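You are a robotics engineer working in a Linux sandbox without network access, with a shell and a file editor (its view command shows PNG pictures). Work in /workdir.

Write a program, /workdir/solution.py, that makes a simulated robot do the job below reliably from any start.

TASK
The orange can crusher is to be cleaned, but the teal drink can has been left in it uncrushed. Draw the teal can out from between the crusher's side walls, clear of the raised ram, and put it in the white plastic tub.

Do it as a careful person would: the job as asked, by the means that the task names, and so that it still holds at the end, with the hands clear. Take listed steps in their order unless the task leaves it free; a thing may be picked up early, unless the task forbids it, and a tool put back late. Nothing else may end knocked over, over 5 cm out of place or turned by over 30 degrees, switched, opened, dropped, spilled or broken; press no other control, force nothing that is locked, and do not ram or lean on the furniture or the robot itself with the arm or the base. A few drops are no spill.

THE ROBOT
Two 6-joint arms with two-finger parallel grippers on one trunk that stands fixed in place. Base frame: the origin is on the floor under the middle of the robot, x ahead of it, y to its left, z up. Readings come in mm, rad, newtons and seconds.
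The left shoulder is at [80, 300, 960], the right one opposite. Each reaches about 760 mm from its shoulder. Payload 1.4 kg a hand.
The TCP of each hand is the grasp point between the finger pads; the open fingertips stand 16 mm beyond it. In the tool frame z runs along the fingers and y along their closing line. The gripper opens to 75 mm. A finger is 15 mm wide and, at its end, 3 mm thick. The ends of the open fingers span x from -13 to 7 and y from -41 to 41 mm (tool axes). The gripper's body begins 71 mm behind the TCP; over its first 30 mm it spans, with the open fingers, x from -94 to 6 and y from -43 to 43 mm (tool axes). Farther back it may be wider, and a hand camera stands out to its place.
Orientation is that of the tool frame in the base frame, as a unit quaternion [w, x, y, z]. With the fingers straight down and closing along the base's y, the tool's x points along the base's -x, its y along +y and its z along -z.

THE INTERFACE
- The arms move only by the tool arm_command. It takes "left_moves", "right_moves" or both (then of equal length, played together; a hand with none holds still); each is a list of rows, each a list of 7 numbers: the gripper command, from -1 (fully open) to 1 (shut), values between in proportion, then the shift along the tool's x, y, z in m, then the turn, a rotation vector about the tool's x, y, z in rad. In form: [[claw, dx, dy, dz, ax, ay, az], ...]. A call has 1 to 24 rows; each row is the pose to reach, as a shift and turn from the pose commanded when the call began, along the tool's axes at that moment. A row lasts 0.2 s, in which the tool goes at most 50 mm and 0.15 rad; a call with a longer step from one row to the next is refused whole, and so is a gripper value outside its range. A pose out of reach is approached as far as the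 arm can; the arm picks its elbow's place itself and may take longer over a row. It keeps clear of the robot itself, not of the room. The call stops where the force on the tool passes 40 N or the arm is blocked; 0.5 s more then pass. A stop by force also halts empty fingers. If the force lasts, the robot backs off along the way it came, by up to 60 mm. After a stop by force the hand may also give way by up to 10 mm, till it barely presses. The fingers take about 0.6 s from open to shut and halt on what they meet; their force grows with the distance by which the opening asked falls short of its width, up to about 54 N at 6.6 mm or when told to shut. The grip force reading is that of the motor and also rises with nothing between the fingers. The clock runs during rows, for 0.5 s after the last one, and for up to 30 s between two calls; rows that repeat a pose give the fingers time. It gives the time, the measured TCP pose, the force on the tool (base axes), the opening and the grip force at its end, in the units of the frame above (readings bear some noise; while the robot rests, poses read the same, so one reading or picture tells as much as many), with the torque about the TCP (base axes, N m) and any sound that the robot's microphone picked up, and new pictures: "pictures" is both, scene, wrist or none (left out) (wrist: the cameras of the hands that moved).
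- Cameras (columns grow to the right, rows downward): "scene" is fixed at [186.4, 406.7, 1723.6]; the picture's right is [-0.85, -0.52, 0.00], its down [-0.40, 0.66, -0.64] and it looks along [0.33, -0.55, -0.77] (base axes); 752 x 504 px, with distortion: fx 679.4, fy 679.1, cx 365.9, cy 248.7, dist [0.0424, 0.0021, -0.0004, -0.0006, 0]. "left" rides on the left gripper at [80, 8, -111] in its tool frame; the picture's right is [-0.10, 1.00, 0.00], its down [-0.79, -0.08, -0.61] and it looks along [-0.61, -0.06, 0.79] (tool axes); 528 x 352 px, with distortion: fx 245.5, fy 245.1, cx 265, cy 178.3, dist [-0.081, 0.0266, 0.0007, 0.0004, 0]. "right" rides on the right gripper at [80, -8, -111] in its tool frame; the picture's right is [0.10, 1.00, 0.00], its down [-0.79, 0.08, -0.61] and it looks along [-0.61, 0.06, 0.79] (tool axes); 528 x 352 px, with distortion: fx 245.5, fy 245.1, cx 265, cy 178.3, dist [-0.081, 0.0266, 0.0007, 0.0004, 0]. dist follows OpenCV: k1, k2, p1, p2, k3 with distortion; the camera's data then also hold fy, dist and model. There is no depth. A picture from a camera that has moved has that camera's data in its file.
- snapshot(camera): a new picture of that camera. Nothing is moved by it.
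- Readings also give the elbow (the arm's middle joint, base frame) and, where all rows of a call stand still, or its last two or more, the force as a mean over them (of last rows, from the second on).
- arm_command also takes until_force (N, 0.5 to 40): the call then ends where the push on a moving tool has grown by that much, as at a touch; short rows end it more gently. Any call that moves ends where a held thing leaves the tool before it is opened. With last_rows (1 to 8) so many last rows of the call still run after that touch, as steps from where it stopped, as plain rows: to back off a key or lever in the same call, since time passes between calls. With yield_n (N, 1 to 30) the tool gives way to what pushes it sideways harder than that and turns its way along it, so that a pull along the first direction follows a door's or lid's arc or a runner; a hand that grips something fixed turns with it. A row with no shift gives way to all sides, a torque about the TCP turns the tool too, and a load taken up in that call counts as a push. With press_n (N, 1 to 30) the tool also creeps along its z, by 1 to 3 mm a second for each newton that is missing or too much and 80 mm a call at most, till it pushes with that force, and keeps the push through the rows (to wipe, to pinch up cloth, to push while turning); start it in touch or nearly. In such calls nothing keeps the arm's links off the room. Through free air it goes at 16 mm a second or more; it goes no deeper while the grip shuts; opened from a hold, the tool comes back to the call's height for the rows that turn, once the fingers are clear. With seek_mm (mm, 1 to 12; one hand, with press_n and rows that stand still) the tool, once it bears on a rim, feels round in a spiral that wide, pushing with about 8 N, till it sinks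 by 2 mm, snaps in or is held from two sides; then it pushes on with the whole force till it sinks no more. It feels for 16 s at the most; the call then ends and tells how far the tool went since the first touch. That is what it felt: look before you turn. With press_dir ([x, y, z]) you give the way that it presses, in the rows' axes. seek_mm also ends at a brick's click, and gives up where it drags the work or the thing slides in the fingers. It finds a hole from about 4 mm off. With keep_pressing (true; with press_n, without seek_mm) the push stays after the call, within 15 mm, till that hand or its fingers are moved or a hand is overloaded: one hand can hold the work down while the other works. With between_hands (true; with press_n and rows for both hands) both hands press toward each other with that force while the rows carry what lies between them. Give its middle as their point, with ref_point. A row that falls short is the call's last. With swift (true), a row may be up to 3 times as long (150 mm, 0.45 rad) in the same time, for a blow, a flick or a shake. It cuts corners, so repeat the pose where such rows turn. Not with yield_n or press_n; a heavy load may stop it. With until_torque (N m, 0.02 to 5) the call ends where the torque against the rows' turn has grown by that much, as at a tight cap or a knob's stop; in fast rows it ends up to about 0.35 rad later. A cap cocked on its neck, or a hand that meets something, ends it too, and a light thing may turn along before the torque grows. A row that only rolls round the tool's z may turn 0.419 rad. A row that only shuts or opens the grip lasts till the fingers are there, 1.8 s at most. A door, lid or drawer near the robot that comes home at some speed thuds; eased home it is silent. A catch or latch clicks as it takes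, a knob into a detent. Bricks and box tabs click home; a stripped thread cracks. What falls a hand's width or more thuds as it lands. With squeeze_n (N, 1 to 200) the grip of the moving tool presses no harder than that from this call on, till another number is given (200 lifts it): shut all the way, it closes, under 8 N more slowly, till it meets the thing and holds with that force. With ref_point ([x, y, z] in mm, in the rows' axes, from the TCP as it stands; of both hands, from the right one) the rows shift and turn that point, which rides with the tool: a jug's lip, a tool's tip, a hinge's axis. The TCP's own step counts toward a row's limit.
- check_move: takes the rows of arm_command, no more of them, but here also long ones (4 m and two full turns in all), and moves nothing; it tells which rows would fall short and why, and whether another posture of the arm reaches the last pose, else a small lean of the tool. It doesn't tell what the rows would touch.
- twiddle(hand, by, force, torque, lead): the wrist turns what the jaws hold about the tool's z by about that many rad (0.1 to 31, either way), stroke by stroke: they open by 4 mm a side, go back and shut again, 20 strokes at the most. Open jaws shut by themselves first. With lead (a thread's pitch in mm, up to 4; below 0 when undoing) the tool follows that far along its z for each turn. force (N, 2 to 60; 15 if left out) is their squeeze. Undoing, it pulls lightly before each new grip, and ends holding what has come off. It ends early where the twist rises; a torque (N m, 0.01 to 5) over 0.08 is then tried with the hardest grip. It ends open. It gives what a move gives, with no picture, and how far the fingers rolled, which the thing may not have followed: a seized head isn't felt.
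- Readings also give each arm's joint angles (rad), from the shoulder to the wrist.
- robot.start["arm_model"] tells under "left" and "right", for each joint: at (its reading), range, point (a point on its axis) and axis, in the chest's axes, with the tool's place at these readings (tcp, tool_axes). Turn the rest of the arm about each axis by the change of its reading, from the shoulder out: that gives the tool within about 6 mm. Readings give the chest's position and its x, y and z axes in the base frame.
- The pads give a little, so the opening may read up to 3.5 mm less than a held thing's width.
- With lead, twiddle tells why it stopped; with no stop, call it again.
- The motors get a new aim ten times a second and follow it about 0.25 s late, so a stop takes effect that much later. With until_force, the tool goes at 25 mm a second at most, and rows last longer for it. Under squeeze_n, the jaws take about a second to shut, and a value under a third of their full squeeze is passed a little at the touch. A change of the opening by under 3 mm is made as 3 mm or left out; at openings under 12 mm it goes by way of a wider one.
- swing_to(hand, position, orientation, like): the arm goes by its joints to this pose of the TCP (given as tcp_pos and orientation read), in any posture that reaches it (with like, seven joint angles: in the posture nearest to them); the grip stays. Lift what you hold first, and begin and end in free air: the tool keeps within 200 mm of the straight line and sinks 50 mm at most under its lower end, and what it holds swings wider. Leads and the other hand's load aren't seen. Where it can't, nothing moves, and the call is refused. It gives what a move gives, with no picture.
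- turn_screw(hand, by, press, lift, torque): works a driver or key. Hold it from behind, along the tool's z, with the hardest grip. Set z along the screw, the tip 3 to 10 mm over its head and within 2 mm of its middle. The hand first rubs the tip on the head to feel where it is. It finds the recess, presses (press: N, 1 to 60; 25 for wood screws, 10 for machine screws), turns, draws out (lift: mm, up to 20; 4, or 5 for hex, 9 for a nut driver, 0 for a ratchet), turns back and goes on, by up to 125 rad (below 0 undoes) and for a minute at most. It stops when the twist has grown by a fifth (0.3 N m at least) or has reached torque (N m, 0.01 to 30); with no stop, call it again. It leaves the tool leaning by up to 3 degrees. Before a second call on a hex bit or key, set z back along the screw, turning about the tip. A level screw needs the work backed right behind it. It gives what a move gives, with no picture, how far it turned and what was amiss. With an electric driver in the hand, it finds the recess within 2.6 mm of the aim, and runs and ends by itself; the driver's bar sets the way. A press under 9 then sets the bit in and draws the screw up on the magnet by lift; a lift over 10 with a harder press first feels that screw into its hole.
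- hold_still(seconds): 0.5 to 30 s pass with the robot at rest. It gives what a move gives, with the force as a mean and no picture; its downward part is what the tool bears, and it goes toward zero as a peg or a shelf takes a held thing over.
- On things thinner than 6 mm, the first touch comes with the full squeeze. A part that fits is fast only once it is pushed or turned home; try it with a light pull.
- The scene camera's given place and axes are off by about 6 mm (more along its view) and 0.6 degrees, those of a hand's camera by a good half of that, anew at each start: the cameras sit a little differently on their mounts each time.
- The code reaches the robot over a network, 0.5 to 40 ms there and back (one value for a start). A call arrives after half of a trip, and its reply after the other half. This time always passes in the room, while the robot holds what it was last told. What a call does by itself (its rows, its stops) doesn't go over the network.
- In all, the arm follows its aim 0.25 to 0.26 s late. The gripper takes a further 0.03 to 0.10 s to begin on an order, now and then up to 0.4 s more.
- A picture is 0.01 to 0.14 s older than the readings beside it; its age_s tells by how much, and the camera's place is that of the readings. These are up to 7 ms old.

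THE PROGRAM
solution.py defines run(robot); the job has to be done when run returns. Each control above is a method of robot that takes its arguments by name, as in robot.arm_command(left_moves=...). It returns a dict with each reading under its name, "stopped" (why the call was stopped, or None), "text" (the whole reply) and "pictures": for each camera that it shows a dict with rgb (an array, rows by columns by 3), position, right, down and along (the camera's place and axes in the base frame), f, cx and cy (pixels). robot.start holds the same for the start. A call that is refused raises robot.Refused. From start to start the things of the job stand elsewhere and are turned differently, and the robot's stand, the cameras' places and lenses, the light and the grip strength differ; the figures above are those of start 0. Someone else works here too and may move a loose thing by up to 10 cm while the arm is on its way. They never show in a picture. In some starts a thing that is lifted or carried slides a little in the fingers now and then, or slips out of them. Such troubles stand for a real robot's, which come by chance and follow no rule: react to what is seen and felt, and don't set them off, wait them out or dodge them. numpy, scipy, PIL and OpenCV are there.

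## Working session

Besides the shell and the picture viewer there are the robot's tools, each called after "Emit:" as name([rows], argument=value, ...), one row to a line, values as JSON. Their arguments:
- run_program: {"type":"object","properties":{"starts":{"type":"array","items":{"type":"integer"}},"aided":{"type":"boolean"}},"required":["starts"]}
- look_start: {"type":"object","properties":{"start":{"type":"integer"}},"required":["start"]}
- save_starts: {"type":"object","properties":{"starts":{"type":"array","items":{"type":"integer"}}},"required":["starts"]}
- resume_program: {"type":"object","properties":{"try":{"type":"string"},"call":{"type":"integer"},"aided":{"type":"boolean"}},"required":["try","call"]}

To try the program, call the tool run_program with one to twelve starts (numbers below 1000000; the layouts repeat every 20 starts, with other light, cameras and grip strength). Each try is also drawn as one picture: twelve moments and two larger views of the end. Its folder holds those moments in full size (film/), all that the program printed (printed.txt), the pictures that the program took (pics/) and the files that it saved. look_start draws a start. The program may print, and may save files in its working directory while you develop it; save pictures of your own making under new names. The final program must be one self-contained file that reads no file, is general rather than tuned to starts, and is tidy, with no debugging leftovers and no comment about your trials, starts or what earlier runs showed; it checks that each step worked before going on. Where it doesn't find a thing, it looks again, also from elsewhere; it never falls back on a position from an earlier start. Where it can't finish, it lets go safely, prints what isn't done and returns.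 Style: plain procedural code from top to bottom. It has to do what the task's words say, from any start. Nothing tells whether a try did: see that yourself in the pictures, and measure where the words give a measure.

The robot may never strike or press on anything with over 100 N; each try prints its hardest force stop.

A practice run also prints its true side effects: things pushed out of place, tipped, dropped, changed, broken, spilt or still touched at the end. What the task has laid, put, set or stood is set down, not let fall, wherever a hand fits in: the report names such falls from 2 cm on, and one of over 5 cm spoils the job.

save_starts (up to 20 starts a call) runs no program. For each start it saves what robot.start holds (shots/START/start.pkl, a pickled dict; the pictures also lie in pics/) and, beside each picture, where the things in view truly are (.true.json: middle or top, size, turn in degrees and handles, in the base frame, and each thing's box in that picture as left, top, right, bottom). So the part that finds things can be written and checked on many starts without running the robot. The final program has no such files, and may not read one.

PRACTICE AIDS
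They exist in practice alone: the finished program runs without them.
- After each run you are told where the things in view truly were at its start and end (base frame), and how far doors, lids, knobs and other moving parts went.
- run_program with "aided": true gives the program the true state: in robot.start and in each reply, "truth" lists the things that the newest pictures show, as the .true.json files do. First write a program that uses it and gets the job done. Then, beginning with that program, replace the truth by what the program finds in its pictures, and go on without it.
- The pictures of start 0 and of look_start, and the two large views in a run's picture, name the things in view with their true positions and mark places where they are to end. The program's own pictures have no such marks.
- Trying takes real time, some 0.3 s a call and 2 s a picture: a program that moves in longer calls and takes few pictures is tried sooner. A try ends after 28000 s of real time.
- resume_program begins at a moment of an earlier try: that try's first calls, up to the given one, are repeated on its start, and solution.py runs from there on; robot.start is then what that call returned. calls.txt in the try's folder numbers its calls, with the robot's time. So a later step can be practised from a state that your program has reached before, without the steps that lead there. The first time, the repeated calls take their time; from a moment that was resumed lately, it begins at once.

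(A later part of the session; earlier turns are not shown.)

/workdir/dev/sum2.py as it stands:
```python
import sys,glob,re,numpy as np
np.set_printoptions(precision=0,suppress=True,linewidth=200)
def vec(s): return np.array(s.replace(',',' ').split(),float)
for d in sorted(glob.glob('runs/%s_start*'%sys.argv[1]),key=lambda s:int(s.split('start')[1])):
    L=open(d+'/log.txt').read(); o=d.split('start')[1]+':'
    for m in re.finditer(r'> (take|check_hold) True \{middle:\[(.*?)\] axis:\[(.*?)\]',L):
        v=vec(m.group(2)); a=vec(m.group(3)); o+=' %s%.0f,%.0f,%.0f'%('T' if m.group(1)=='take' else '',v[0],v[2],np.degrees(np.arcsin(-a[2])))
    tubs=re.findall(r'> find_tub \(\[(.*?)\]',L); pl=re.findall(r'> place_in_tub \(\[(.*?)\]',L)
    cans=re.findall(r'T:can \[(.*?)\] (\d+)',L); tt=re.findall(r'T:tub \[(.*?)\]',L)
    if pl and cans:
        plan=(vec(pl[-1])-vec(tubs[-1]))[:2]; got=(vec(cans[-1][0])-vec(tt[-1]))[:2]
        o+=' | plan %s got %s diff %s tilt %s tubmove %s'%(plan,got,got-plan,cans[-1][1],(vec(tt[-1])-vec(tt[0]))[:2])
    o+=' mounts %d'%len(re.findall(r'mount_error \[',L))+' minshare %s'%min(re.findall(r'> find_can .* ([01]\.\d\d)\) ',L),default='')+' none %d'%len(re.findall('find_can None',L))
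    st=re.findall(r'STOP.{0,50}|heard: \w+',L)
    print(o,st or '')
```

Emit:
run_program(starts=[21,50,51,52,53,54,55,57,58,59,60,61], aided=true)

```text
start 21: the program ran to its end; ended at 42 s after 28 calls; force stops 0; side effects: none; picture: runs/014_start21/film.png
truly, at the start (base frame, mm): empty drink can middle [515.0, 180.0, 947.0], turned 0.0 degrees; food tub middle [606.0, -163.0, 912.0], turned 135.0 degrees; empty tonic bottle middle [550.0, -451.0, 970.0], turned 118.0 degrees; bottle crusher stop button middle [536.0, 500.0, 820.0], slid to -0.0 (shut 0.0, open 4.0); bottle crusher crush button middle [536.0, 580.0, 820.0], slid to -0.0 (shut 0.0, open 4.0); can crusher lever middle [524.0, 180.0, 1168.0], turned to -0.0 degrees (shut 0.0, open 95.0); bottle crusher lid middle [671.0, 620.0, 940.0], turned to -0.0 degrees (shut 0.0, open 95.0); empty ale bottle middle [828.0, -346.0, 992.0], turned -28.0 degrees
truly, at the end (base frame, mm): empty drink can middle [594.0, -149.0, 941.0], turned -36.0 degrees; food tub middle [606.0, -163.0, 912.0], turned 135.0 degrees; empty tonic bottle middle [550.0, -451.0, 970.0], turned 118.0 degrees; can crusher lever middle [524.0, 180.0, 1168.0], turned to -0.0 degrees (shut 0.0, open 95.0)
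truly, parts that move: bottle crusher stop button slides from 0 (shut) to 4 (open) mm: -0 at the start, -0 to -0 on the way, -0 at the end; bottle crusher crush button slides from 0 (shut) to 4 (open) mm: -0 at the start, -0 to -0 on the way, -0 at the end; can crusher lever turns from 0 (shut) to 95 (open) degrees: -0 at the start, -0 to -0 on the way, -0 at the end; bottle crusher lid turns from 0 (shut) to 95 (open) degrees: -0 at the start, -0 to -0 on the way, -0 at the end
The teal can is in the tub.

start 50: the program ran to its end; ended at 43 s after 29 calls; force stops 0; side effects: none; picture: runs/014_start50/film.png
truly, at the start (base frame, mm): empty drink can middle [515.0, 180.0, 947.0], turned 0.0 degrees; food tub middle [573.0, -151.0, 912.0], turned -58.0 degrees; empty tonic bottle middle [550.0, -451.0, 970.0], turned 118.0 degrees; bottle crusher stop button middle [536.0, 500.0, 820.0], slid to -0.0 (shut 0.0, open 4.0); bottle crusher crush button middle [536.0, 580.0, 820.0], slid to -0.0 (shut 0.0, open 4.0); can crusher lever middle [524.0, 180.0, 1168.0], turned to -0.0 degrees (shut 0.0, open 95.0); bottle crusher lid middle [671.0, 620.0, 940.0], turned to -0.0 degrees (shut 0.0, open 95.0); empty ale bottle middle [828.0, -346.0, 992.0], turned -28.0 degrees
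truly, at the end (base frame, mm): empty drink can middle [567.0, -137.0, 941.0], turned -41.0 degrees; food tub middle [573.0, -151.0, 912.0], turned -58.0 degrees; empty tonic bottle middle [550.0, -451.0, 970.0], turned 118.0 degrees; can crusher lever middle [524.0, 180.0, 1168.0], turned to -0.0 degrees (shut 0.0, open 95.0)
truly, parts that move: bottle crusher stop button slides from 0 (shut) to 4 (open) mm: -0 at the start, -0 to -0 on the way, -0 at the end; bottle crusher crush button slides from 0 (shut) to 4 (open) mm: -0 at the start, -0 to -0 on the way, -0 at the end; can crusher lever turns from 0 (shut) to 95 (open) degrees: -0 at the start, -0 to -0 on the way, -0 at the end; bottle crusher lid turns from 0 (shut) to 95 (open) degrees: -0 at the start, -0 to -0 on the way, -0 at the end
The teal can is in the tub.

start 51: the program ran to its end; ended at 79 s after 56 calls; force stops 0; side effects: none; picture: runs/014_start51/film.png
truly, at the start (base frame, mm): empty drink can middle [565.0, 180.0, 947.0], turned 0.0 degrees; food tub middle [675.0, -133.0, 912.0], turned -129.0 degrees; empty tonic bottle middle [600.0, -451.0, 970.0], turned 118.0 degrees; bottle crusher stop button middle [586.0, 500.0, 820.0], slid to -0.0 (shut 0.0, open 4.0); bottle crusher crush button middle [586.0, 580.0, 820.0], slid to -0.0 (shut 0.0, open 4.0); can crusher lever middle [574.0, 180.0, 1168.0], turned to -0.0 degrees (shut 0.0, open 95.0)
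truly, at the end (base frame, mm): empty drink can middle [655.0, -133.0, 941.0], turned -24.0 degrees; food tub middle [675.0, -133.0, 912.0], turned -129.0 degrees; empty tonic bottle middle [600.0, -451.0, 970.0], turned 118.0 degrees; can crusher lever middle [574.0, 180.0, 1168.0], turned to -0.0 degrees (shut 0.0, open 95.0)
truly, parts that move: bottle crusher stop button slides from 0 (shut) to 4 (open) mm: -0 at the start, -0 to -0 on the way, -0 at the end; bottle crusher crush button slides from 0 (shut) to 4 (open) mm: -0 at the start, -0 to -0 on the way, -0 at the end; can crusher lever turns from 0 (shut) to 95 (open) degrees: -0 at the start, -0 to -0 on the way, -0 at the end
The teal can is in the tub.

start 52: the program ran to its end; ended at 43 s after 29 calls; force stops 0; side effects: none; picture: runs/014_start52/film.png
truly, at the start (base frame, mm): empty drink can middle [515.0, 180.0, 947.0], turned 0.0 degrees; food tub middle [546.0, -130.0, 912.0], turned 148.0 degrees; empty tonic bottle middle [550.0, -451.0, 970.0], turned 118.0 degrees; bottle crusher stop button middle [536.0, 500.0, 820.0], slid to -0.0 (shut 0.0, open 4.0); bottle crusher crush button middle [536.0, 580.0, 820.0], slid to -0.0 (shut 0.0, open 4.0); can crusher lever middle [524.0, 180.0, 1168.0], turned to -0.0 degrees (shut 0.0, open 95.0); bottle crusher lid middle [671.0, 620.0, 940.0], turned to -0.0 degrees (shut 0.0, open 95.0); empty ale bottle middle [828.0, -346.0, 992.0], turned -28.0 degrees
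truly, at the end (base frame, mm): empty drink can middle [542.0, -125.0, 941.0], turned -41.0 degrees; food tub middle [546.0, -130.0, 912.0], turned 148.0 degrees; empty tonic bottle middle [550.0, -451.0, 970.0], turned 118.0 degrees; can crusher lever middle [524.0, 180.0, 1168.0], turned to -0.0 degrees (shut 0.0, open 95.0)
truly, parts that move: bottle crusher stop button slides from 0 (shut) to 4 (open) mm: -0 at the start, -0 to -0 on the way, -0 at the end; bottle crusher crush button slides from 0 (shut) to 4 (open) mm: -0 at the start, -0 to -0 on the way, -0 at the end; can crusher lever turns from 0 (shut) to 95 (open) degrees: -0 at the start, -0 to -0 on the way, -0 at the end; bottle crusher lid turns from 0 (shut) to 95 (open) degrees: -0 at the start, -0 to -0 on the way, -0 at the end
The teal can is in the tub.

start 53: the program ran to its end; ended at 43 s after 29 calls; force stops 0; side effects: none; picture: runs/014_start53/film.png
truly, at the start (base frame, mm): empty drink can middle [515.0, 230.0, 947.0], turned 0.0 degrees; food tub middle [623.0, -84.0, 912.0], turned -49.0 degrees; empty tonic bottle middle [550.0, -401.0, 970.0], turned 118.0 degrees; bottle crusher stop button middle [536.0, 550.0, 820.0], slid to -0.0 (shut 0.0, open 4.0); can crusher lever middle [524.0, 230.0, 1168.0], turned to -0.0 degrees (shut 0.0, open 95.0); bottle crusher crush button middle [536.0, 630.0, 820.0], slid to -0.0 (shut 0.0, open 4.0); empty ale bottle middle [828.0, -296.0, 992.0], turned -28.0 degrees; empty cider bottle middle [832.0, -381.0, 992.0], turned 83.0 degrees
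truly, at the end (base frame, mm): empty drink can middle [615.0, -82.0, 941.0], turned -35.0 degrees; food tub middle [623.0, -84.0, 912.0], turned -49.0 degrees; empty tonic bottle middle [550.0, -401.0, 970.0], turned 118.0 degrees; can crusher lever middle [524.0, 230.0, 1168.0], turned to -0.0 degrees (shut 0.0, open 95.0)
truly, parts that move: bottle crusher stop button slides from 0 (shut) to 4 (open) mm: -0 at the start, -0 to -0 on the way, -0 at the end; can crusher lever turns from 0 (shut) to 95 (open) degrees: -0 at the start, -0 to -0 on the way, -0 at the end; bottle crusher crush button slides from 0 (shut) to 4 (open) mm: -0 at the start, -0 to -0 on the way, -0 at the end
The teal can is in the tub.

start 54: the program ran to its end; ended at 44 s after 29 calls; force stops 0; side effects: none; picture: runs/014_start54/film.png
truly, at the start (base frame, mm): empty drink can middle [565.0, 230.0, 947.0], turned 0.0 degrees; food tub middle [617.0, -120.0, 912.0], turned -6.0 degrees; empty tonic bottle middle [600.0, -401.0, 970.0], turned 118.0 degrees; bottle crusher stop button middle [586.0, 550.0, 820.0], slid to -0.0 (shut 0.0, open 4.0); can crusher lever middle [574.0, 230.0, 1168.0], turned to -0.0 degrees (shut 0.0, open 95.0)
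truly, at the end (base frame, mm): empty drink can middle [610.0, -106.0, 941.0], turned -36.0 degrees; food tub middle [617.0, -120.0, 912.0], turned -6.0 degrees; can crusher lever middle [574.0, 230.0, 1168.0], turned to -0.0 degrees (shut 0.0, open 95.0); empty tonic bottle middle [600.0, -401.0, 970.0], turned 118.0 degrees; bottle crusher stop button middle [586.0, 550.0, 820.0], slid to -0.0 (shut 0.0, open 4.0); bottle crusher crush button middle [586.0, 630.0, 820.0], slid to -0.0 (shut 0.0, open 4.0)
truly, parts that move: bottle crusher stop button slides from 0 (shut) to 4 (open) mm: -0 at the start, -0 to -0 on the way, -0 at the end; can crusher lever turns from 0 (shut) to 95 (open) degrees: -0 at the start, -0 to -0 on the way, -0 at the end; bottle crusher crush button slides from 0 (shut) to 4 (open) mm: -0 at the start, -0 to -0 on the way, -0 at the end
The teal can is in the tub.

start 55: the program ran to its end; ended at 41 s after 27 calls; force stops 0; side effects: none; picture: runs/014_start55/film.png
truly, at the start (base frame, mm): empty drink can middle [515.0, 180.0, 947.0], turned 0.0 degrees; food tub middle [628.0, -142.0, 912.0], turned 165.0 degrees; empty tonic bottle middle [550.0, -451.0, 970.0], turned 118.0 degrees; bottle crusher stop button middle [536.0, 500.0, 820.0], slid to -0.0 (shut 0.0, open 4.0); bottle crusher crush button middle [536.0, 580.0, 820.0], slid to -0.0 (shut 0.0, open 4.0); can crusher lever middle [524.0, 180.0, 1168.0], turned to -0.0 degrees (shut 0.0, open 95.0); bottle crusher lid middle [671.0, 620.0, 940.0], turned to -0.0 degrees (shut 0.0, open 95.0); empty ale bottle middle [828.0, -346.0, 992.0], turned -28.0 degrees
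truly, at the end (base frame, mm): empty drink can middle [612.0, -133.0, 941.0], turned -29.0 degrees; food tub middle [628.0, -142.0, 912.0], turned 165.0 degrees; empty tonic bottle middle [550.0, -451.0, 970.0], turned 118.0 degrees; bottle crusher stop button middle [536.0, 500.0, 820.0], slid to -0.0 (shut 0.0, open 4.0); can crusher lever middle [524.0, 180.0, 1168.0], turned to -0.0 degrees (shut 0.0, open 95.0); bottle crusher crush button middle [536.0, 580.0, 820.0], slid to -0.0 (shut 0.0, open 4.0)
truly, parts that move: bottle crusher stop button slides from 0 (shut) to 4 (open) mm: -0 at the start, -0 to -0 on the way, -0 at the end; bottle crusher crush button slides from 0 (shut) to 4 (open) mm: -0 at the start, -0 to -0 on the way, -0 at the end; can crusher lever turns from 0 (shut) to 95 (open) degrees: -0 at the start, -0 to -0 on the way, -0 at the end; bottle crusher lid turns from 0 (shut) to 95 (open) degrees: -0 at the start, -0 to -0 on the way, -0 at the end
The teal can is in the tub.

start 57: the program ran to its end; ended at 44 s after 29 calls; force stops 0; side effects: none; picture: runs/014_start57/film.png
truly, at the start (base frame, mm): empty drink can middle [515.0, 180.0, 947.0], turned 0.0 degrees; food tub middle [552.0, -160.0, 912.0], turned -33.0 degrees; empty tonic bottle middle [550.0, -451.0, 970.0], turned 118.0 degrees; bottle crusher stop button middle [536.0, 500.0, 820.0], slid to -0.0 (shut 0.0, open 4.0); bottle crusher crush button middle [536.0, 580.0, 820.0], slid to -0.0 (shut 0.0, open 4.0); can crusher lever middle [524.0, 180.0, 1168.0], turned to -0.0 degrees (shut 0.0, open 95.0); bottle crusher lid middle [671.0, 620.0, 940.0], turned to -0.0 degrees (shut 0.0, open 95.0); empty ale bottle middle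 [828.0, -346.0, 992.0], turned -28.0 degrees
truly, at the end (base frame, mm): empty drink can middle [556.0, -158.0, 941.0], turned -43.0 degrees; food tub middle [552.0, -160.0, 912.0], turned -33.0 degrees; empty tonic bottle middle [550.0, -451.0, 970.0], turned 118.0 degrees; can crusher lever middle [524.0, 180.0, 1168.0], turned to -0.0 degrees (shut 0.0, open 95.0); bottle crusher stop button middle [536.0, 500.0, 820.0], slid to -0.0 (shut 0.0, open 4.0); bottle crusher crush button middle [536.0, 580.0, 820.0], slid to -0.0 (shut 0.0, open 4.0)
truly, parts that move: bottle crusher stop button slides from 0 (shut) to 4 (open) mm: -0 at the start, -0 to -0 on the way, -0 at the end; bottle crusher crush button slides from 0 (shut) to 4 (open) mm: -0 at the start, -0 to -0 on the way, -0 at the end; can crusher lever turns from 0 (shut) to 95 (open) degrees: -0 at the start, -0 to -0 on the way, -0 at the end; bottle crusher lid turns from 0 (shut) to 95 (open) degrees: -0 at the start, -0 to -0 on the way, -0 at the end
The teal can is in the tub.

start 58: the program ran to its end; ended at 43 s after 29 calls; force stops 0; side effects: none; picture: runs/014_start58/film.png
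truly, at the start (base frame, mm): empty drink can middle [515.0, 230.0, 947.0], turned 0.0 degrees; food tub middle [603.0, -114.0, 912.0], turned -70.0 degrees; empty tonic bottle middle [550.0, -401.0, 970.0], turned 118.0 degrees; bottle crusher stop button middle [536.0, 550.0, 820.0], slid to -0.0 (shut 0.0, open 4.0); can crusher lever middle [524.0, 230.0, 1168.0], turned to -0.0 degrees (shut 0.0, open 95.0); bottle crusher crush button middle [536.0, 630.0, 820.0], slid to -0.0 (shut 0.0, open 4.0); empty ale bottle middle [828.0, -296.0, 992.0], turned -28.0 degrees; empty cider bottle middle [832.0, -381.0, 992.0], turned 83.0 degrees
truly, at the end (base frame, mm): empty drink can middle [593.0, -106.0, 941.0], turned -38.0 degrees; food tub middle [603.0, -114.0, 912.0], turned -70.0 degrees; empty tonic bottle middle [550.0, -401.0, 970.0], turned 118.0 degrees; can crusher lever middle [524.0, 230.0, 1168.0], turned to -0.0 degrees (shut 0.0, open 95.0)
truly, parts that move: bottle crusher stop button slides from 0 (shut) to 4 (open) mm: -0 at the start, -0 to -0 on the way, -0 at the end; can crusher lever turns from 0 (shut) to 95 (open) degrees: -0 at the start, -0 to -0 on the way, -0 at the end; bottle crusher crush button slides from 0 (shut) to 4 (open) mm: -0 at the start, -0 to -0 on the way, -0 at the end
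The teal can is in the tub.

start 59: the program ran to its end; ended at 83 s after 58 calls; force stops 0; side effects: none; picture: runs/014_start59/film.png
truly, at the start (base frame, mm): empty drink can middle [515.0, 130.0, 947.0], turned 0.0 degrees; food tub middle [570.0, -210.0, 912.0], turned -56.0 degrees; bottle crusher stop button middle [536.0, 450.0, 820.0], slid to -0.0 (shut 0.0, open 4.0); bottle crusher crush button middle [536.0, 530.0, 820.0], slid to -0.0 (shut 0.0, open 4.0); empty tonic bottle middle [550.0, -501.0, 970.0], turned 118.0 degrees; can crusher lever middle [524.0, 130.0, 1168.0], turned to -0.0 degrees (shut 0.0, open 95.0); bottle crusher lid middle [671.0, 570.0, 940.0], turned to -0.0 degrees (shut 0.0, open 95.0)
truly, at the end (base frame, mm): empty drink can middle [569.0, -211.0, 941.0], turned -20.0 degrees; food tub middle [570.0, -210.0, 912.0], turned -56.0 degrees; empty tonic bottle middle [550.0, -501.0, 970.0], turned 118.0 degrees; can crusher lever middle [524.0, 130.0, 1168.0], turned to -0.0 degrees (shut 0.0, open 95.0); bottle crusher lid middle [671.0, 570.0, 940.0], turned to -0.0 degrees (shut 0.0, open 95.0)
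truly, parts that move: bottle crusher stop button slides from 0 (shut) to 4 (open) mm: -0 at the start, -0 to -0 on the way, -0 at the end; bottle crusher crush button slides from 0 (shut) to 4 (open) mm: -0 at the start, -0 to -0 on the way, -0 at the end; can crusher lever turns from 0 (shut) to 95 (open) degrees: -0 at the start, -0 to -0 on the way, -0 at the end; bottle crusher lid turns from 0 (shut) to 95 (open) degrees: -0 at the start, -0 to -0 on the way, -0 at the end
The teal can is in the tub.

start 60: the program ran to its end; ended at 43 s after 29 calls; force stops 0; side effects: none; picture: runs/014_start60/film.png
truly, at the start (base frame, mm): empty drink can middle [515.0, 180.0, 947.0], turned 0.0 degrees; food tub middle [545.0, -135.0, 912.0], turned -64.0 degrees; empty tonic bottle middle [550.0, -451.0, 970.0], turned 118.0 degrees; bottle crusher stop button middle [536.0, 500.0, 820.0], slid to -0.0 (shut 0.0, open 4.0); bottle crusher crush button middle [536.0, 580.0, 820.0], slid to -0.0 (shut 0.0, open 4.0); can crusher lever middle [524.0, 180.0, 1168.0], turned to -0.0 degrees (shut 0.0, open 95.0); bottle crusher lid middle [671.0, 620.0, 940.0], turned to -0.0 degrees (shut 0.0, open 95.0); empty ale bottle middle [828.0, -346.0, 992.0], turned -28.0 degrees
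truly, at the end (base frame, mm): empty drink can middle [537.0, -128.0, 941.0], turned -42.0 degrees; food tub middle [545.0, -135.0, 912.0], turned -64.0 degrees; empty tonic bottle middle [550.0, -451.0, 970.0], turned 118.0 degrees; can crusher lever middle [524.0, 180.0, 1168.0], turned to -0.0 degrees (shut 0.0, open 95.0); bottle crusher stop button middle [536.0, 500.0, 820.0], slid to -0.0 (shut 0.0, open 4.0); bottle crusher crush button middle [536.0, 580.0, 820.0], slid to -0.0 (shut 0.0, open 4.0)
truly, parts that move: bottle crusher stop button slides from 0 (shut) to 4 (open) mm: -0 at the start, -0 to -0 on the way, -0 at the end; bottle crusher crush button slides from 0 (shut) to 4 (open) mm: -0 at the start, -0 to -0 on the way, -0 at the end; can crusher lever turns from 0 (shut) to 95 (open) degrees: -0 at the start, -0 to -0 on the way, -0 at the end; bottle crusher lid turns from 0 (shut) to 95 (open) degrees: -0 at the start, -0 to -0 on the way, -0 at the end
The teal can is in the tub.

start 61: the program ran to its end; ended at 44 s after 30 calls; force stops 0; side effects: none; picture: runs/014_start61/film.png
truly, at the start (base frame, mm): empty drink can middle [515.0, 180.0, 947.0], turned 0.0 degrees; food tub middle [606.0, -163.0, 912.0], turned 135.0 degrees; empty tonic bottle middle [550.0, -451.0, 970.0], turned 118.0 degrees; bottle crusher stop button middle [536.0, 500.0, 820.0], slid to -0.0 (shut 0.0, open 4.0); bottle crusher crush button middle [536.0, 580.0, 820.0], slid to -0.0 (shut 0.0, open 4.0); can crusher lever middle [524.0, 180.0, 1168.0], turned to -0.0 degrees (shut 0.0, open 95.0); bottle crusher lid middle [671.0, 620.0, 940.0], turned to -0.0 degrees (shut 0.0, open 95.0); empty ale bottle middle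 [828.0, -346.0, 992.0], turned -28.0 degrees
truly, at the end (base frame, mm): empty drink can middle [595.0, -146.0, 941.0], turned -39.0 degrees; food tub middle [606.0, -163.0, 912.0], turned 135.0 degrees; empty tonic bottle middle [550.0, -451.0, 970.0], turned 118.0 degrees; can crusher lever middle [524.0, 180.0, 1168.0], turned to -0.0 degrees (shut 0.0, open 95.0); bottle crusher stop button middle [536.0, 500.0, 820.0], slid to -0.0 (shut 0.0, open 4.0); bottle crusher crush button middle [536.0, 580.0, 820.0], slid to -0.0 (shut 0.0, open 4.0)
truly, parts that move: bottle crusher stop button slides from 0 (shut) to 4 (open) mm: -0 at the start, -0 to -0 on the way, -0 at the end; bottle crusher crush button slides from 0 (shut) to 4 (open) mm: -0 at the start, -0 to -0 on the way, -0 at the end; can crusher lever turns from 0 (shut) to 95 (open) degrees: -0 at the start, -0 to -0 on the way, -0 at the end; bottle crusher lid turns from 0 (shut) to 95 (open) degrees: -0 at the start, -0 to -0 on the way, -0 at the end
The teal can is in the tub.
```

```bash
cd /workdir && ls && ls dev && cat dev/build.sh && wc -l dev/part_*.py && python3 dev/sum2.py 014 | head -80
```

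```text
dev
pics
runs
shots
solution.py
start0
a.png
build.sh
can1.py
cr1.py
dbg1.py
dbg2.py
dbg3.py
fit1.py
fit2.py
kin.py
lib.py
m0.png
m1.png
m2.png
m3.png
m4.png
mkset.py
part_act.py
part_act_v1.py
part_dbg.py
part_see.py
part_see_v1.py
q1.py
res_a.pkl
res_c11.pkl
res_c7.pkl
res_d.pkl
set.pkl
sheet.py
sum1.py
sum2.py
t_all.py
t_clear.py
t_hue.py
t_rim.py
t_see.py
t_seq.py
t_spot.py
tip1.py
tub1.py
#!/bin/bash
cd /workdir
cat dev/part_see.py dev/part_act.py > solution.py
if [ "$1" = dbg ]; then cat dev/part_dbg.py >> solution.py; [ -n "$2" ] && echo "$2" >> solution.py; fi
python3 -m py_compile solution.py; wc -l solution.py; rm -rf __pycache__
  455 dev/part_act.py
  412 dev/part_act_v1.py
   95 dev/part_dbg.py
  399 dev/part_see.py
  391 dev/part_see_v1.py
 1752 total
21: T29,6,14 28,8,16 28,7,16 | plan [-11.  10.] got [-12.  14.] diff [-1.  4.] tilt 0 tubmove [0. 0.] mounts 3 minshare 0.72 none 0 
50: T27,6,14 27,7,15 27,6,15 | plan [-6.  5.] got [-6. 14.] diff [-0.  9.] tilt 0 tubmove [0. 0.] mounts 3 minshare 0.44 none 0 
51: T26,6,14 26,7,15 26,10,15 T26,6,14 26,7,15 27,10,12 | plan [-13.  -3.] got [-20.   0.] diff [-7.  3.] tilt 0 tubmove [0. 0.] mounts 6 minshare 0.66 none 0 
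52: T24,6,15 23,7,16 22,7,16 | plan [-6.  3.] got [-4.  5.] diff [2. 2.] tilt 0 tubmove [0. 0.] mounts 3 minshare 0.74 none 0 
53: T29,7,14 29,9,14 29,10,15 | plan [-6.  4.] got [-8.  2.] diff [-2. -2.] tilt 0 tubmove [0. 0.] mounts 3 minshare 0.73 none 0 
54: T25,6,15 25,7,16 25,6,16 | plan [-9.  6.] got [-7. 14.] diff [2. 8.] tilt 0 tubmove [0. 0.] mounts 3 minshare 0.68 none 0 
55: T30,7,14 31,4,13 35,4,14 | plan [-10.   8.] got [-16.   9.] diff [-6.  1.] tilt 0 tubmove [0. 0.] mounts 3 minshare 0.65 none 0 
57: T26,7,15 25,8,15 25,7,16 | plan [-4.  4.] got [4. 2.] diff [ 8. -2.] tilt 0 tubmove [0. 0.] mounts 3 minshare 0.59 none 0 
58: T24,8,15 22,8,16 23,8,16 | plan [-8.  7.] got [-10.   8.] diff [-2.  1.] tilt 0 tubmove [0. 0.] mounts 3 minshare 0.53 none 0 
59: T23,7,15 22,9,16 22,10,16 T26,6,14 25,8,14 26,8,14 | plan [-8. -1.] got [-1. -1.] diff [6. 0.] tilt 0 tubmove [0. 0.] mounts 9 minshare 0.54 none 0 
60: T26,7,15 25,8,16 24,8,16 | plan [-9.  8.] got [-8.  7.] diff [ 1. -1.] tilt 0 tubmove [0. 0.] mounts 3 minshare 0.53 none 0 
61: T26,6,15 27,8,16 27,7,16 | plan [-12.  10.] got [-11.  17.] diff [1. 7.] tilt 0 tubmove [0. 0.] mounts 3 minshare 0.55 none 0 
```

```bash
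cd /workdir && cat dev/part_see.py
```

```text
"""Draw the teal can out of the can crusher and stand it in the white tub.

The scene camera finds the crusher and the tub. The hand camera finds the can and steers the
fingers round it. The left hand draws the can out; where the tub is too far for that hand, it
stands the can on the counter and the right hand takes it on. Lengths are in mm, angles in rad.
"""
import contextlib
import itertools

import cv2
import numpy as np
from scipy import ndimage
from scipy.spatial.transform import Rotation

UP = np.array([0.0, 0.0, 1.0])
OPEN, SHUT = -1.0, 1.0

# Sizes of the things.
COUNTER = 880.0                 # height of the counter top
PLATE = COUNTER + 10            # top of the crusher's base plate
TUB_FLOOR = COUNTER + 4
TUB_RIM = COUNTER + 65
RIM_HALF = np.array([89.0, 82.0])
RIM_CORNER = 32.0
CAN_RADIUS, CAN_HALF, LABEL_HALF = 33.0, 57.5, 40.0
LEVER = np.array([[65.0, 0.0, 127.0], [-34.0, 0.0, 400.0]])     # its ends, from the can's spot in the crusher

# The robot. Points on the hand are in tool axes.
SIDE = {"left": 1.0, "right": -1.0}
FINGERTIPS = np.array([[4.0, -39.5, 16.0], [4.0, 39.5, 16.0]])
PALM, WRIST = np.array([-44.0, 0.0, -100.0]), np.array([-44.0, 0.0, -240.0])

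# How the can is held, standing and lying: the fingers' pitch from straight down, the grip's place
# ahead of and above the can's middle, and how far from its first axis the arm carries it steadily.
# The flat pitch and high grip take the fingers under the ram and over side walls and rim.
STANDING = {"pitch": np.radians(75), "grip": (0.0, 26.0), "reach": 704.0}
LYING = {"pitch": np.radians(50), "grip": (-12.0, 4.0), "reach": 625.0}
SQUEEZE = 15.0                              # N, light enough for an empty can
GAPS = (150, 105, 70, 42, 22, 0)            # before the can, where the hand stops to look
DRAW = 62.0                                 # takes the whole can out from between the side walls
CARRY = TUB_RIM + 26                        # height of the can's foot on its way
TRAVEL = COUNTER + 180                      # height of an empty hand over the counter
HALFWAY = np.array([10.0, -130.0, -10.0])   # from the crusher: free counter that both hands reach

state = {}


# ---------------------------------------------------------------- geometry

def unit(v):
    return v / (np.linalg.norm(v, axis=-1, keepdims=True) + 1e-12)


def heading(yaw):
    return np.array([np.cos(yaw), np.sin(yaw), 0.0])


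def tool_axes(yaw, pitch):
    """Fingers raised by pitch from straight down, towards yaw, closing along a level line."""
    return Rotation.from_euler("ZY", [yaw, np.pi - pitch]).as_matrix()


def turn_about_up(yaw):
    return Rotation.from_euler("z", yaw).as_matrix()


def turn_onto(a, b):
    """The smallest rotation that takes direction a onto direction b."""
    return Rotation.align_vectors([b], [a])[0].as_matrix()


def solve(errors, x, soft, rounds=8):
    """Robust least squares: errors much larger than soft count for little."""
    for _ in range(rounds):
        e = errors(x)
        slope = np.array([errors(x + step) - e for step in 0.1 * np.eye(len(x))]) / 0.1
        weighted = slope / (1 + (e / soft) ** 2)
        x = x - np.linalg.solve(weighted @ slope.T + 1e-3 * np.eye(len(x)), weighted @ e)
    return x


def project(pic, points):
    d = points - pic["position"]
    z = np.maximum(d @ pic["along"], 1.0)
    x, y = np.clip(d @ pic["right"] / z, -2, 2), np.clip(d @ pic["down"] / z, -2, 2)
    k1, k2, p1, p2, k3 = pic.get("dist", np.zeros(5))
    r = x * x + y * y
    gain = 1 + r * (k1 + r * (k2 + r * k3))
    u = pic["f"] * (x * gain + 2 * p1 * x * y + p2 * (r + 2 * x * x)) + pic["cx"]
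    v = pic.get("fy", pic["f"]) * (y * gain + p1 * (r + 2 * y * y) + 2 * p2 * x * y) + pic["cy"]
    return np.stack([u, v], -1)


def ray(pic, pixel):
    lens = np.array([[pic["f"], 0, pic["cx"]], [0, pic.get("fy", pic["f"]), pic["cy"]], [0, 0, 1]])
    dist = np.asarray(pic.get("dist", np.zeros(5)), float)
    x, y = cv2.undistortPoints(np.array([[pixel]], float), lens, dist)[0, 0]
    return unit(x * pic["right"] + y * pic["down"] + pic["along"])


def at_height(pic, pixel, z):
    d = ray(pic, pixel)
    return pic["position"] + d * (z - pic["position"][2]) / d[2]


def silhouette(pic, solids):
    """Mask of convex solids, each given by its corners."""
    mask = np.zeros(pic["rgb"].shape[:2], np.uint8)
    for corners in solids:
        hull = cv2.convexHull(np.rint(project(pic, corners) * 16).astype(np.int32))
        cv2.fillConvexPoly(mask, hull, 1, shift=4)
    return mask > 0


def box(x, y, z):
    return np.array(list(itertools.product(x, y, z)), float)


def cylinder(middle, axis, radius, half):
    ring = [[radius * np.cos(a), radius * np.sin(a), h] for a in np.arange(16) * np.pi / 8 for h in (-half, half)]
    return middle + np.array(ring) @ turn_onto(UP, axis).T


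def channels(pic, blur):
    return np.moveaxis(cv2.GaussianBlur(pic["rgb"].astype(np.float32), (0, 0), blur), 2, 0)


def sample(image, pixels):
    return ndimage.map_coordinates(image, [pixels[..., 1], pixels[..., 0]], order=1, mode="nearest")


def blobs(mask, least):
    """The connected parts of a mask that have enough pixels, largest first."""
    mask = cv2.morphologyEx(mask.astype(np.uint8), cv2.MORPH_OPEN, np.ones((2, 2), np.uint8), anchor=(0, 0))
    count, labels, stats, _ = cv2.connectedComponentsWithStats(mask, connectivity=4)
    order = sorted(range(1, count), key=lambda k: -stats[k, 4])
    return [labels == k for k in order[:8] if stats[k, 4] >= least]


def centroid(mask):
    return np.argwhere(mask).mean(0)[::-1]


def off_sight(pic, mask, place):
    """The shortest way from a place to the line of sight through the middle of a mask."""
    way = ray(pic, centroid(mask))
    return pic["position"] + way * ((place - pic["position"]) @ way) - place


def slide(pic, mask, outline, place, step):
    """Slide a thing over the counter till its outline best covers a mask; gives its place and pixels."""
    gain = np.where(mask, 1.0, -0.6) * ~pic["hidden"]
    best = gain[outline(place)].sum()
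    while step >= 1:
        near = [place + step * heading(a) for a in np.arange(8) * np.pi / 4]
        scores = [gain[outline(other)].sum() for other in near]
        if max(scores) > best:
            place, best = near[int(np.argmax(scores))], max(scores)
        else:
            step /= 2
    return place, outline(place) & ~pic["hidden"]


# ---------------------------------------------------------------- seeing the crusher

def crusher_solids():
    """Plate, back, side walls, cheeks, ram and lever, about the spot where a can stands."""
    solids = [box((-68, 95), (-54, 54), (-10, 0)), box((85, 95), (-54, 54), (0, 148))]
    for wall in ((-54, -49), (49, 54)):
        solids += [box((-26, 95), wall, (0, 49)), box((45, 95), wall, (0, 148))]
    lean = Rotation.from_euler("y", -20, degrees=True).as_matrix()
    for part in (box((-7, 7), (-39, 39), (0, 105)), box((-7, 7), (-7, 7), (105, 270))):
        solids.append(part @ lean.T + [65, 0, 127])
    return solids


def orange(pic):
    r, g, b = channels(pic, 0.7)
    return (r - b > 0.56 * r + 4) & (g - b > 0.12 * (r - b)) & (g - b < 0.68 * (r - b))


def find_crusher(pic):
    """The spot where a can stands in the crusher, or None."""
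    mask, solids, fits = orange(pic), crusher_solids(), []

    def outline(spot):
        return silhouette(pic, [corners + spot for corners in solids])

    for blob in blobs(mask, 400)[:3]:
        x, y, _ = at_height(pic, centroid(blob), PLATE + 70)
        if 400 < x < 850 and abs(y) < 550:
            spot, covered = slide(pic, mask, outline, np.array([x - 40, y, PLATE]), 32)
            fits.append((spot, (mask & covered).sum() / max(covered.sum(), 1500)))
    spot, share = max(fits, key=lambda fit: fit[1], default=(None, 0))
    return spot if share > 0.45 else None


# ---------------------------------------------------------------- seeing the tub

def rim_points():
    """Points round the tub's rim, with their outward directions."""
    a, b = RIM_HALF - RIM_CORNER
    points, normals = [], []
    for angle in np.radians(np.arange(9, 360, 18)):
        n = heading(angle)[:2]
        points.append(np.sign(n) * [a, b] + RIM_CORNER * n)
        normals.append(n)
    for t, s in itertools.product(np.linspace(-0.9, 0.9, 10), (1, -1)):
        points += [[s * RIM_HALF[0], t * b], [t * a, s * RIM_HALF[1]]]
        normals += [[s, 0], [0, s]]
    return np.array(points), np.array(normals, float)


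def match_rim(pic, hidden, yaws):
    """Lay the picture on the plane of the rim and try the rim at every place, turned by each of the yaws.

    Gives the places, and for each the best share of the rim that lies on a white edge and its turn.
    """
    cell, pad = 2.0, 56
    xs = np.arange(420 - pad * cell, 840 + pad * cell, cell)
    ys = np.arange(-440 - pad * cell, 160 + pad * cell, cell)
    grid = np.stack(np.meshgrid(xs, ys, [TUB_RIM], indexing="ij"), -1)[:, :, 0]
    rgb = channels(pic, 0.6)
    rgb[:, hidden] = np.nan
    pixels = project(pic, grid).astype(np.float32)
    top = np.array([cv2.remap(c, pixels, None, cv2.INTER_LINEAR, borderValue=np.nan) for c in rgb])
    pale = top.min(0)
    level = max(np.percentile(np.nan_to_num(pale), 99), 60)
    white = (np.clip((pale / level - 0.6) / 0.2, 0, 1) * (pale > 0.72 * top.max(0))).astype(np.float32)

    def shifted(image, by):
        return cv2.warpAffine(image, np.float32([[1, 0, -by[1]], [0, 1, -by[0]]]), image.shape[::-1])

    edges = []
    for k in range(24):
        out = heading(k * np.pi / 12) * 3.5 / cell
        drop = np.clip((shifted(pale, -out) - shifted(pale, out)) / (0.16 * level), 0, 1)
        edges.append(np.nan_to_num(drop * shifted(white, -out)))
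    points, normals = rim_points()
    rows, columns = len(xs) - 2 * pad, len(ys) - 2 * pad
    scores = np.zeros((len(yaws), rows, columns), np.float32)
    for score, yaw in zip(scores, yaws):
        turned = points @ [[np.cos(yaw), np.sin(yaw)], [-np.sin(yaw), np.cos(yaw)]]
        ways = np.rint((np.arctan2(normals[:, 1], normals[:, 0]) + yaw) * 12 / np.pi).astype(int) % 24
        for (i, j), way in zip(np.rint(turned / cell).astype(int) + pad, ways):
            score += edges[way][i:i + rows, j:j + columns]
    return grid[pad:-pad, pad:-pad], scores.max(0) / len(points), yaws[scores.argmax(0)]


def find_tub(pic):
    """The middle of the tub's rim and its turn, or None."""
    places, scores, yaws = match_rim(pic, pic["hidden"], np.radians(np.arange(0, 180, 3)))
    best = np.unravel_index(scores.argmax(), scores.shape)
    return (places[best], yaws[best]) if scores[best] > 0.5 else None


def tub_unmoved(before, now, tub):
    """Whether the part of the rim that shows in both pictures is still in its place."""
    shares = []
    for pic in (before, now):
        places, scores, _ = match_rim(pic, before["hidden"] | now["hidden"], np.array([tub[1]]))
        shares.append(scores[np.linalg.norm(places - tub[0], axis=-1) < 5].max())
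    return shares[0] < 0.08 or shares[1] > 0.42 * shares[0]


# ---------------------------------------------------------------- seeing the can

def stance(axis):
    return STANDING if abs(axis[2]) > 0.7 else LYING


def depth(axis):
    """How far the can's lowest point lies below its middle."""
    upright = min(abs(axis[2]), 1.0)
    return CAN_HALF * upright + (CAN_RADIUS - 7 * upright) * np.sqrt(1 - upright ** 2)


def teal(pic):
    r, g, b = channels(pic, 0.9)
    chroma = (g + b) / 2 - r
    return (chroma > 0.05 * (r + g + b + 50)) & (g - b < 0.5 * chroma + 4) & (b - g < 0.25 * chroma + 2)


def label_outline(pic, middle, axis):
    """Pixels round the visible half of the can's label."""
    towards = pic["position"] - middle
    towards = towards - (towards @ axis) * axis
    limit = np.arccos(min(CAN_RADIUS / np.linalg.norm(towards), 0.99))
    t, one = (np.arange(24) - 11.5) / 12, np.ones(24)
    angle = np.arcsin(np.r_[t, one, -t, -one] * np.sin(limit))[:, None]
    height = np.r_[one, -t, -one, t][:, None] * LABEL_HALF
    front = unit(towards)
    out = np.cos(angle) * front + np.sin(angle) * np.cross(axis, front)
    return project(pic, middle + CAN_RADIUS * out + height * axis)


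def fit_label(pic, blob, near, axis, firmness):
    """Fit the label to a teal blob, starting as far off as near and keeping to the axis by firmness.

    Gives the can's middle, its axis and the share of the outline that the picture bears out.
    """
    hull = np.zeros(blob.shape, np.uint8)
    cv2.fillConvexPoly(hull, cv2.convexHull(cv2.findNonZero(blob.astype(np.uint8))), 1)
    outside = cv2.distanceTransform(1 - hull, cv2.DIST_L2, 5) - cv2.distanceTransform(hull, cv2.DIST_L2, 5)
    r, g, b = pic["rgb"].astype(np.float32).transpose(2, 0, 1)
    chroma = (g + b) / 2 - r
    frame = turn_onto(UP, axis)
    guess = pic["position"] + ray(pic, centroid(hull)) * np.linalg.norm(near - pic["position"])

    def tilted(x):
        return unit(frame @ [x[3] / 57.3, x[4] / 57.3, 1])

    def outline(x):
        return label_outline(pic, guess + x[:3], tilted(x))

    def in_picture(pixels):
        return ((pixels > 3) & (pixels < np.array(blob.shape[::-1]) - 4)).all(1)

    def off_blob(x):
        return np.r_[(sample(outside, outline(x)) - 1) * shown, firmness * x[3:]]

    x = np.zeros(5)
    for soft in (10, 3):
        shown = in_picture(outline(x))
        x = solve(off_blob, x, soft, 6)
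    for span in (7, 5, 3):
        pixels = outline(x)
        along = np.roll(pixels, -1, 0) - np.roll(pixels, 1, 0)
        out = unit(along[:, ::-1] * [1, -1])
        out *= np.sign(((pixels - pixels.mean(0)) * out).sum())
        steps = np.arange(-span, span + 0.1, 0.25)
        profile = sample(chroma, pixels[:, None] + out[:, None] * steps[:, None])
        fall = -4 * ndimage.gaussian_filter1d(profile, 3, axis=1, order=1, mode="nearest")
        peak = np.maximum(fall - 0.6 * fall.max(1, keepdims=True), 0) + 1e-9
        edge = pixels + out * ((peak @ steps) / peak.sum(1))[:, None]
        weight = np.clip(fall.max(1) / 8 - 0.25, 0, 1) * in_picture(pixels)

        def off_edge(x):
            return ((outline(x) - edge) * out).sum(1)

        x = solve(lambda x: np.r_[weight * off_edge(x), firmness * x[3:]], x, span / 4, 5)
    shown, off_hull = in_picture(outline(x)), np.abs(sample(outside, outline(x)) - 0.5)
    borne_out = (weight > 0.2) & (np.abs(off_edge(x)) < 1.3) & (off_hull < 8) | (off_hull < 1.8)
    return guess + x[:3], tilted(x), (borne_out & shown).sum() / max(shown.sum(), 0.8 * len(shown))


def find_can(pic, near, within, axes, firmness):
    """The best fit of the label near a place, trying each of the axes; None if there is none.

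    Lettering may cut the label in two, so the mask is tried both as it is and with its gaps closed.
    """
    mask, fits = teal(pic), []
    for parts in (blobs(mask, 150), blobs(ndimage.binary_closing(mask, iterations=4), 150)):
        close_by = [blob for blob in parts if np.linalg.norm(off_sight(pic, blob, near)) < within + CAN_RADIUS]
        fits += [fit_label(pic, blob, near, axis, firmness) for blob in close_by[:2] for axis in axes]
    fits = [fit for fit in fits if fit[2] > 0.4 and np.linalg.norm(fit[0] - near) < within]
    return max(fits, key=lambda fit: fit[2], default=None)


def line_up(pic, near, axis):
    """Correct a lying can's place sideways, which is all that a look along its axis tells."""
    across = np.cross(UP, axis)
    for blob in blobs(teal(pic), 150):
        miss = off_sight(pic, blob, near)
        if np.linalg.norm(miss) < 80:
            return near + (miss @ across) * across
    return near


def spot_can(pic, crusher):
    """Roughly where the can is on the counter, standing or lying; None if it doesn't show."""
    for blob in blobs(ndimage.binary_closing(teal(pic), iterations=3), 40):
        place = at_height(pic, centroid(blob), COUNTER + 55)
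        area = blob.sum() * ((place - pic["position"]) @ pic["along"] / pic["f"]) ** 2
        if 700 < area < 9000 and (np.abs(place - crusher - [85, -210, 0]) < [185, 320, 100]).all():
            return place
    return None


def mount_error(pic, position, axes):
    """How far the hand camera sits from its stated place, from where it shows the open fingertips."""
    tips = position + FINGERTIPS @ axes.T
    seen = []
    for u, v in np.rint(project(pic, tips)).astype(int):
        patch = pic["rgb"][v - 22:v + 23, u - 18:u + 19].max(2)
        patch = cv2.resize(patch, None, fx=4, fy=4, interpolation=cv2.INTER_CUBIC).astype(float)
        dark, light = np.percentile(patch[-48:], 8), np.median(patch[:48])
        labels, count = ndimage.label(ndimage.binary_opening(patch < (dark + light) / 2, iterations=4))
        if count == 0 or light < dark + 35:
            return None
        finger = np.argwhere(labels == 1 + np.bincount(labels[-1], minlength=count + 1)[1:].argmax())
        end = finger[finger[:, 0] < finger[:, 0].min() + 12].mean(0)[::-1]
        seen.append((end + 0.5) / 4 - 0.5 + [u - 18, v - 22])

    def off_tips(error):
        return (project(pic, tips - axes @ error) - seen).ravel()

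    error = solve(off_tips, np.zeros(3), 100, 3)
    return error if np.abs(off_tips(error)).max() < 1.2 and np.linalg.norm(error) < 14 else None
```

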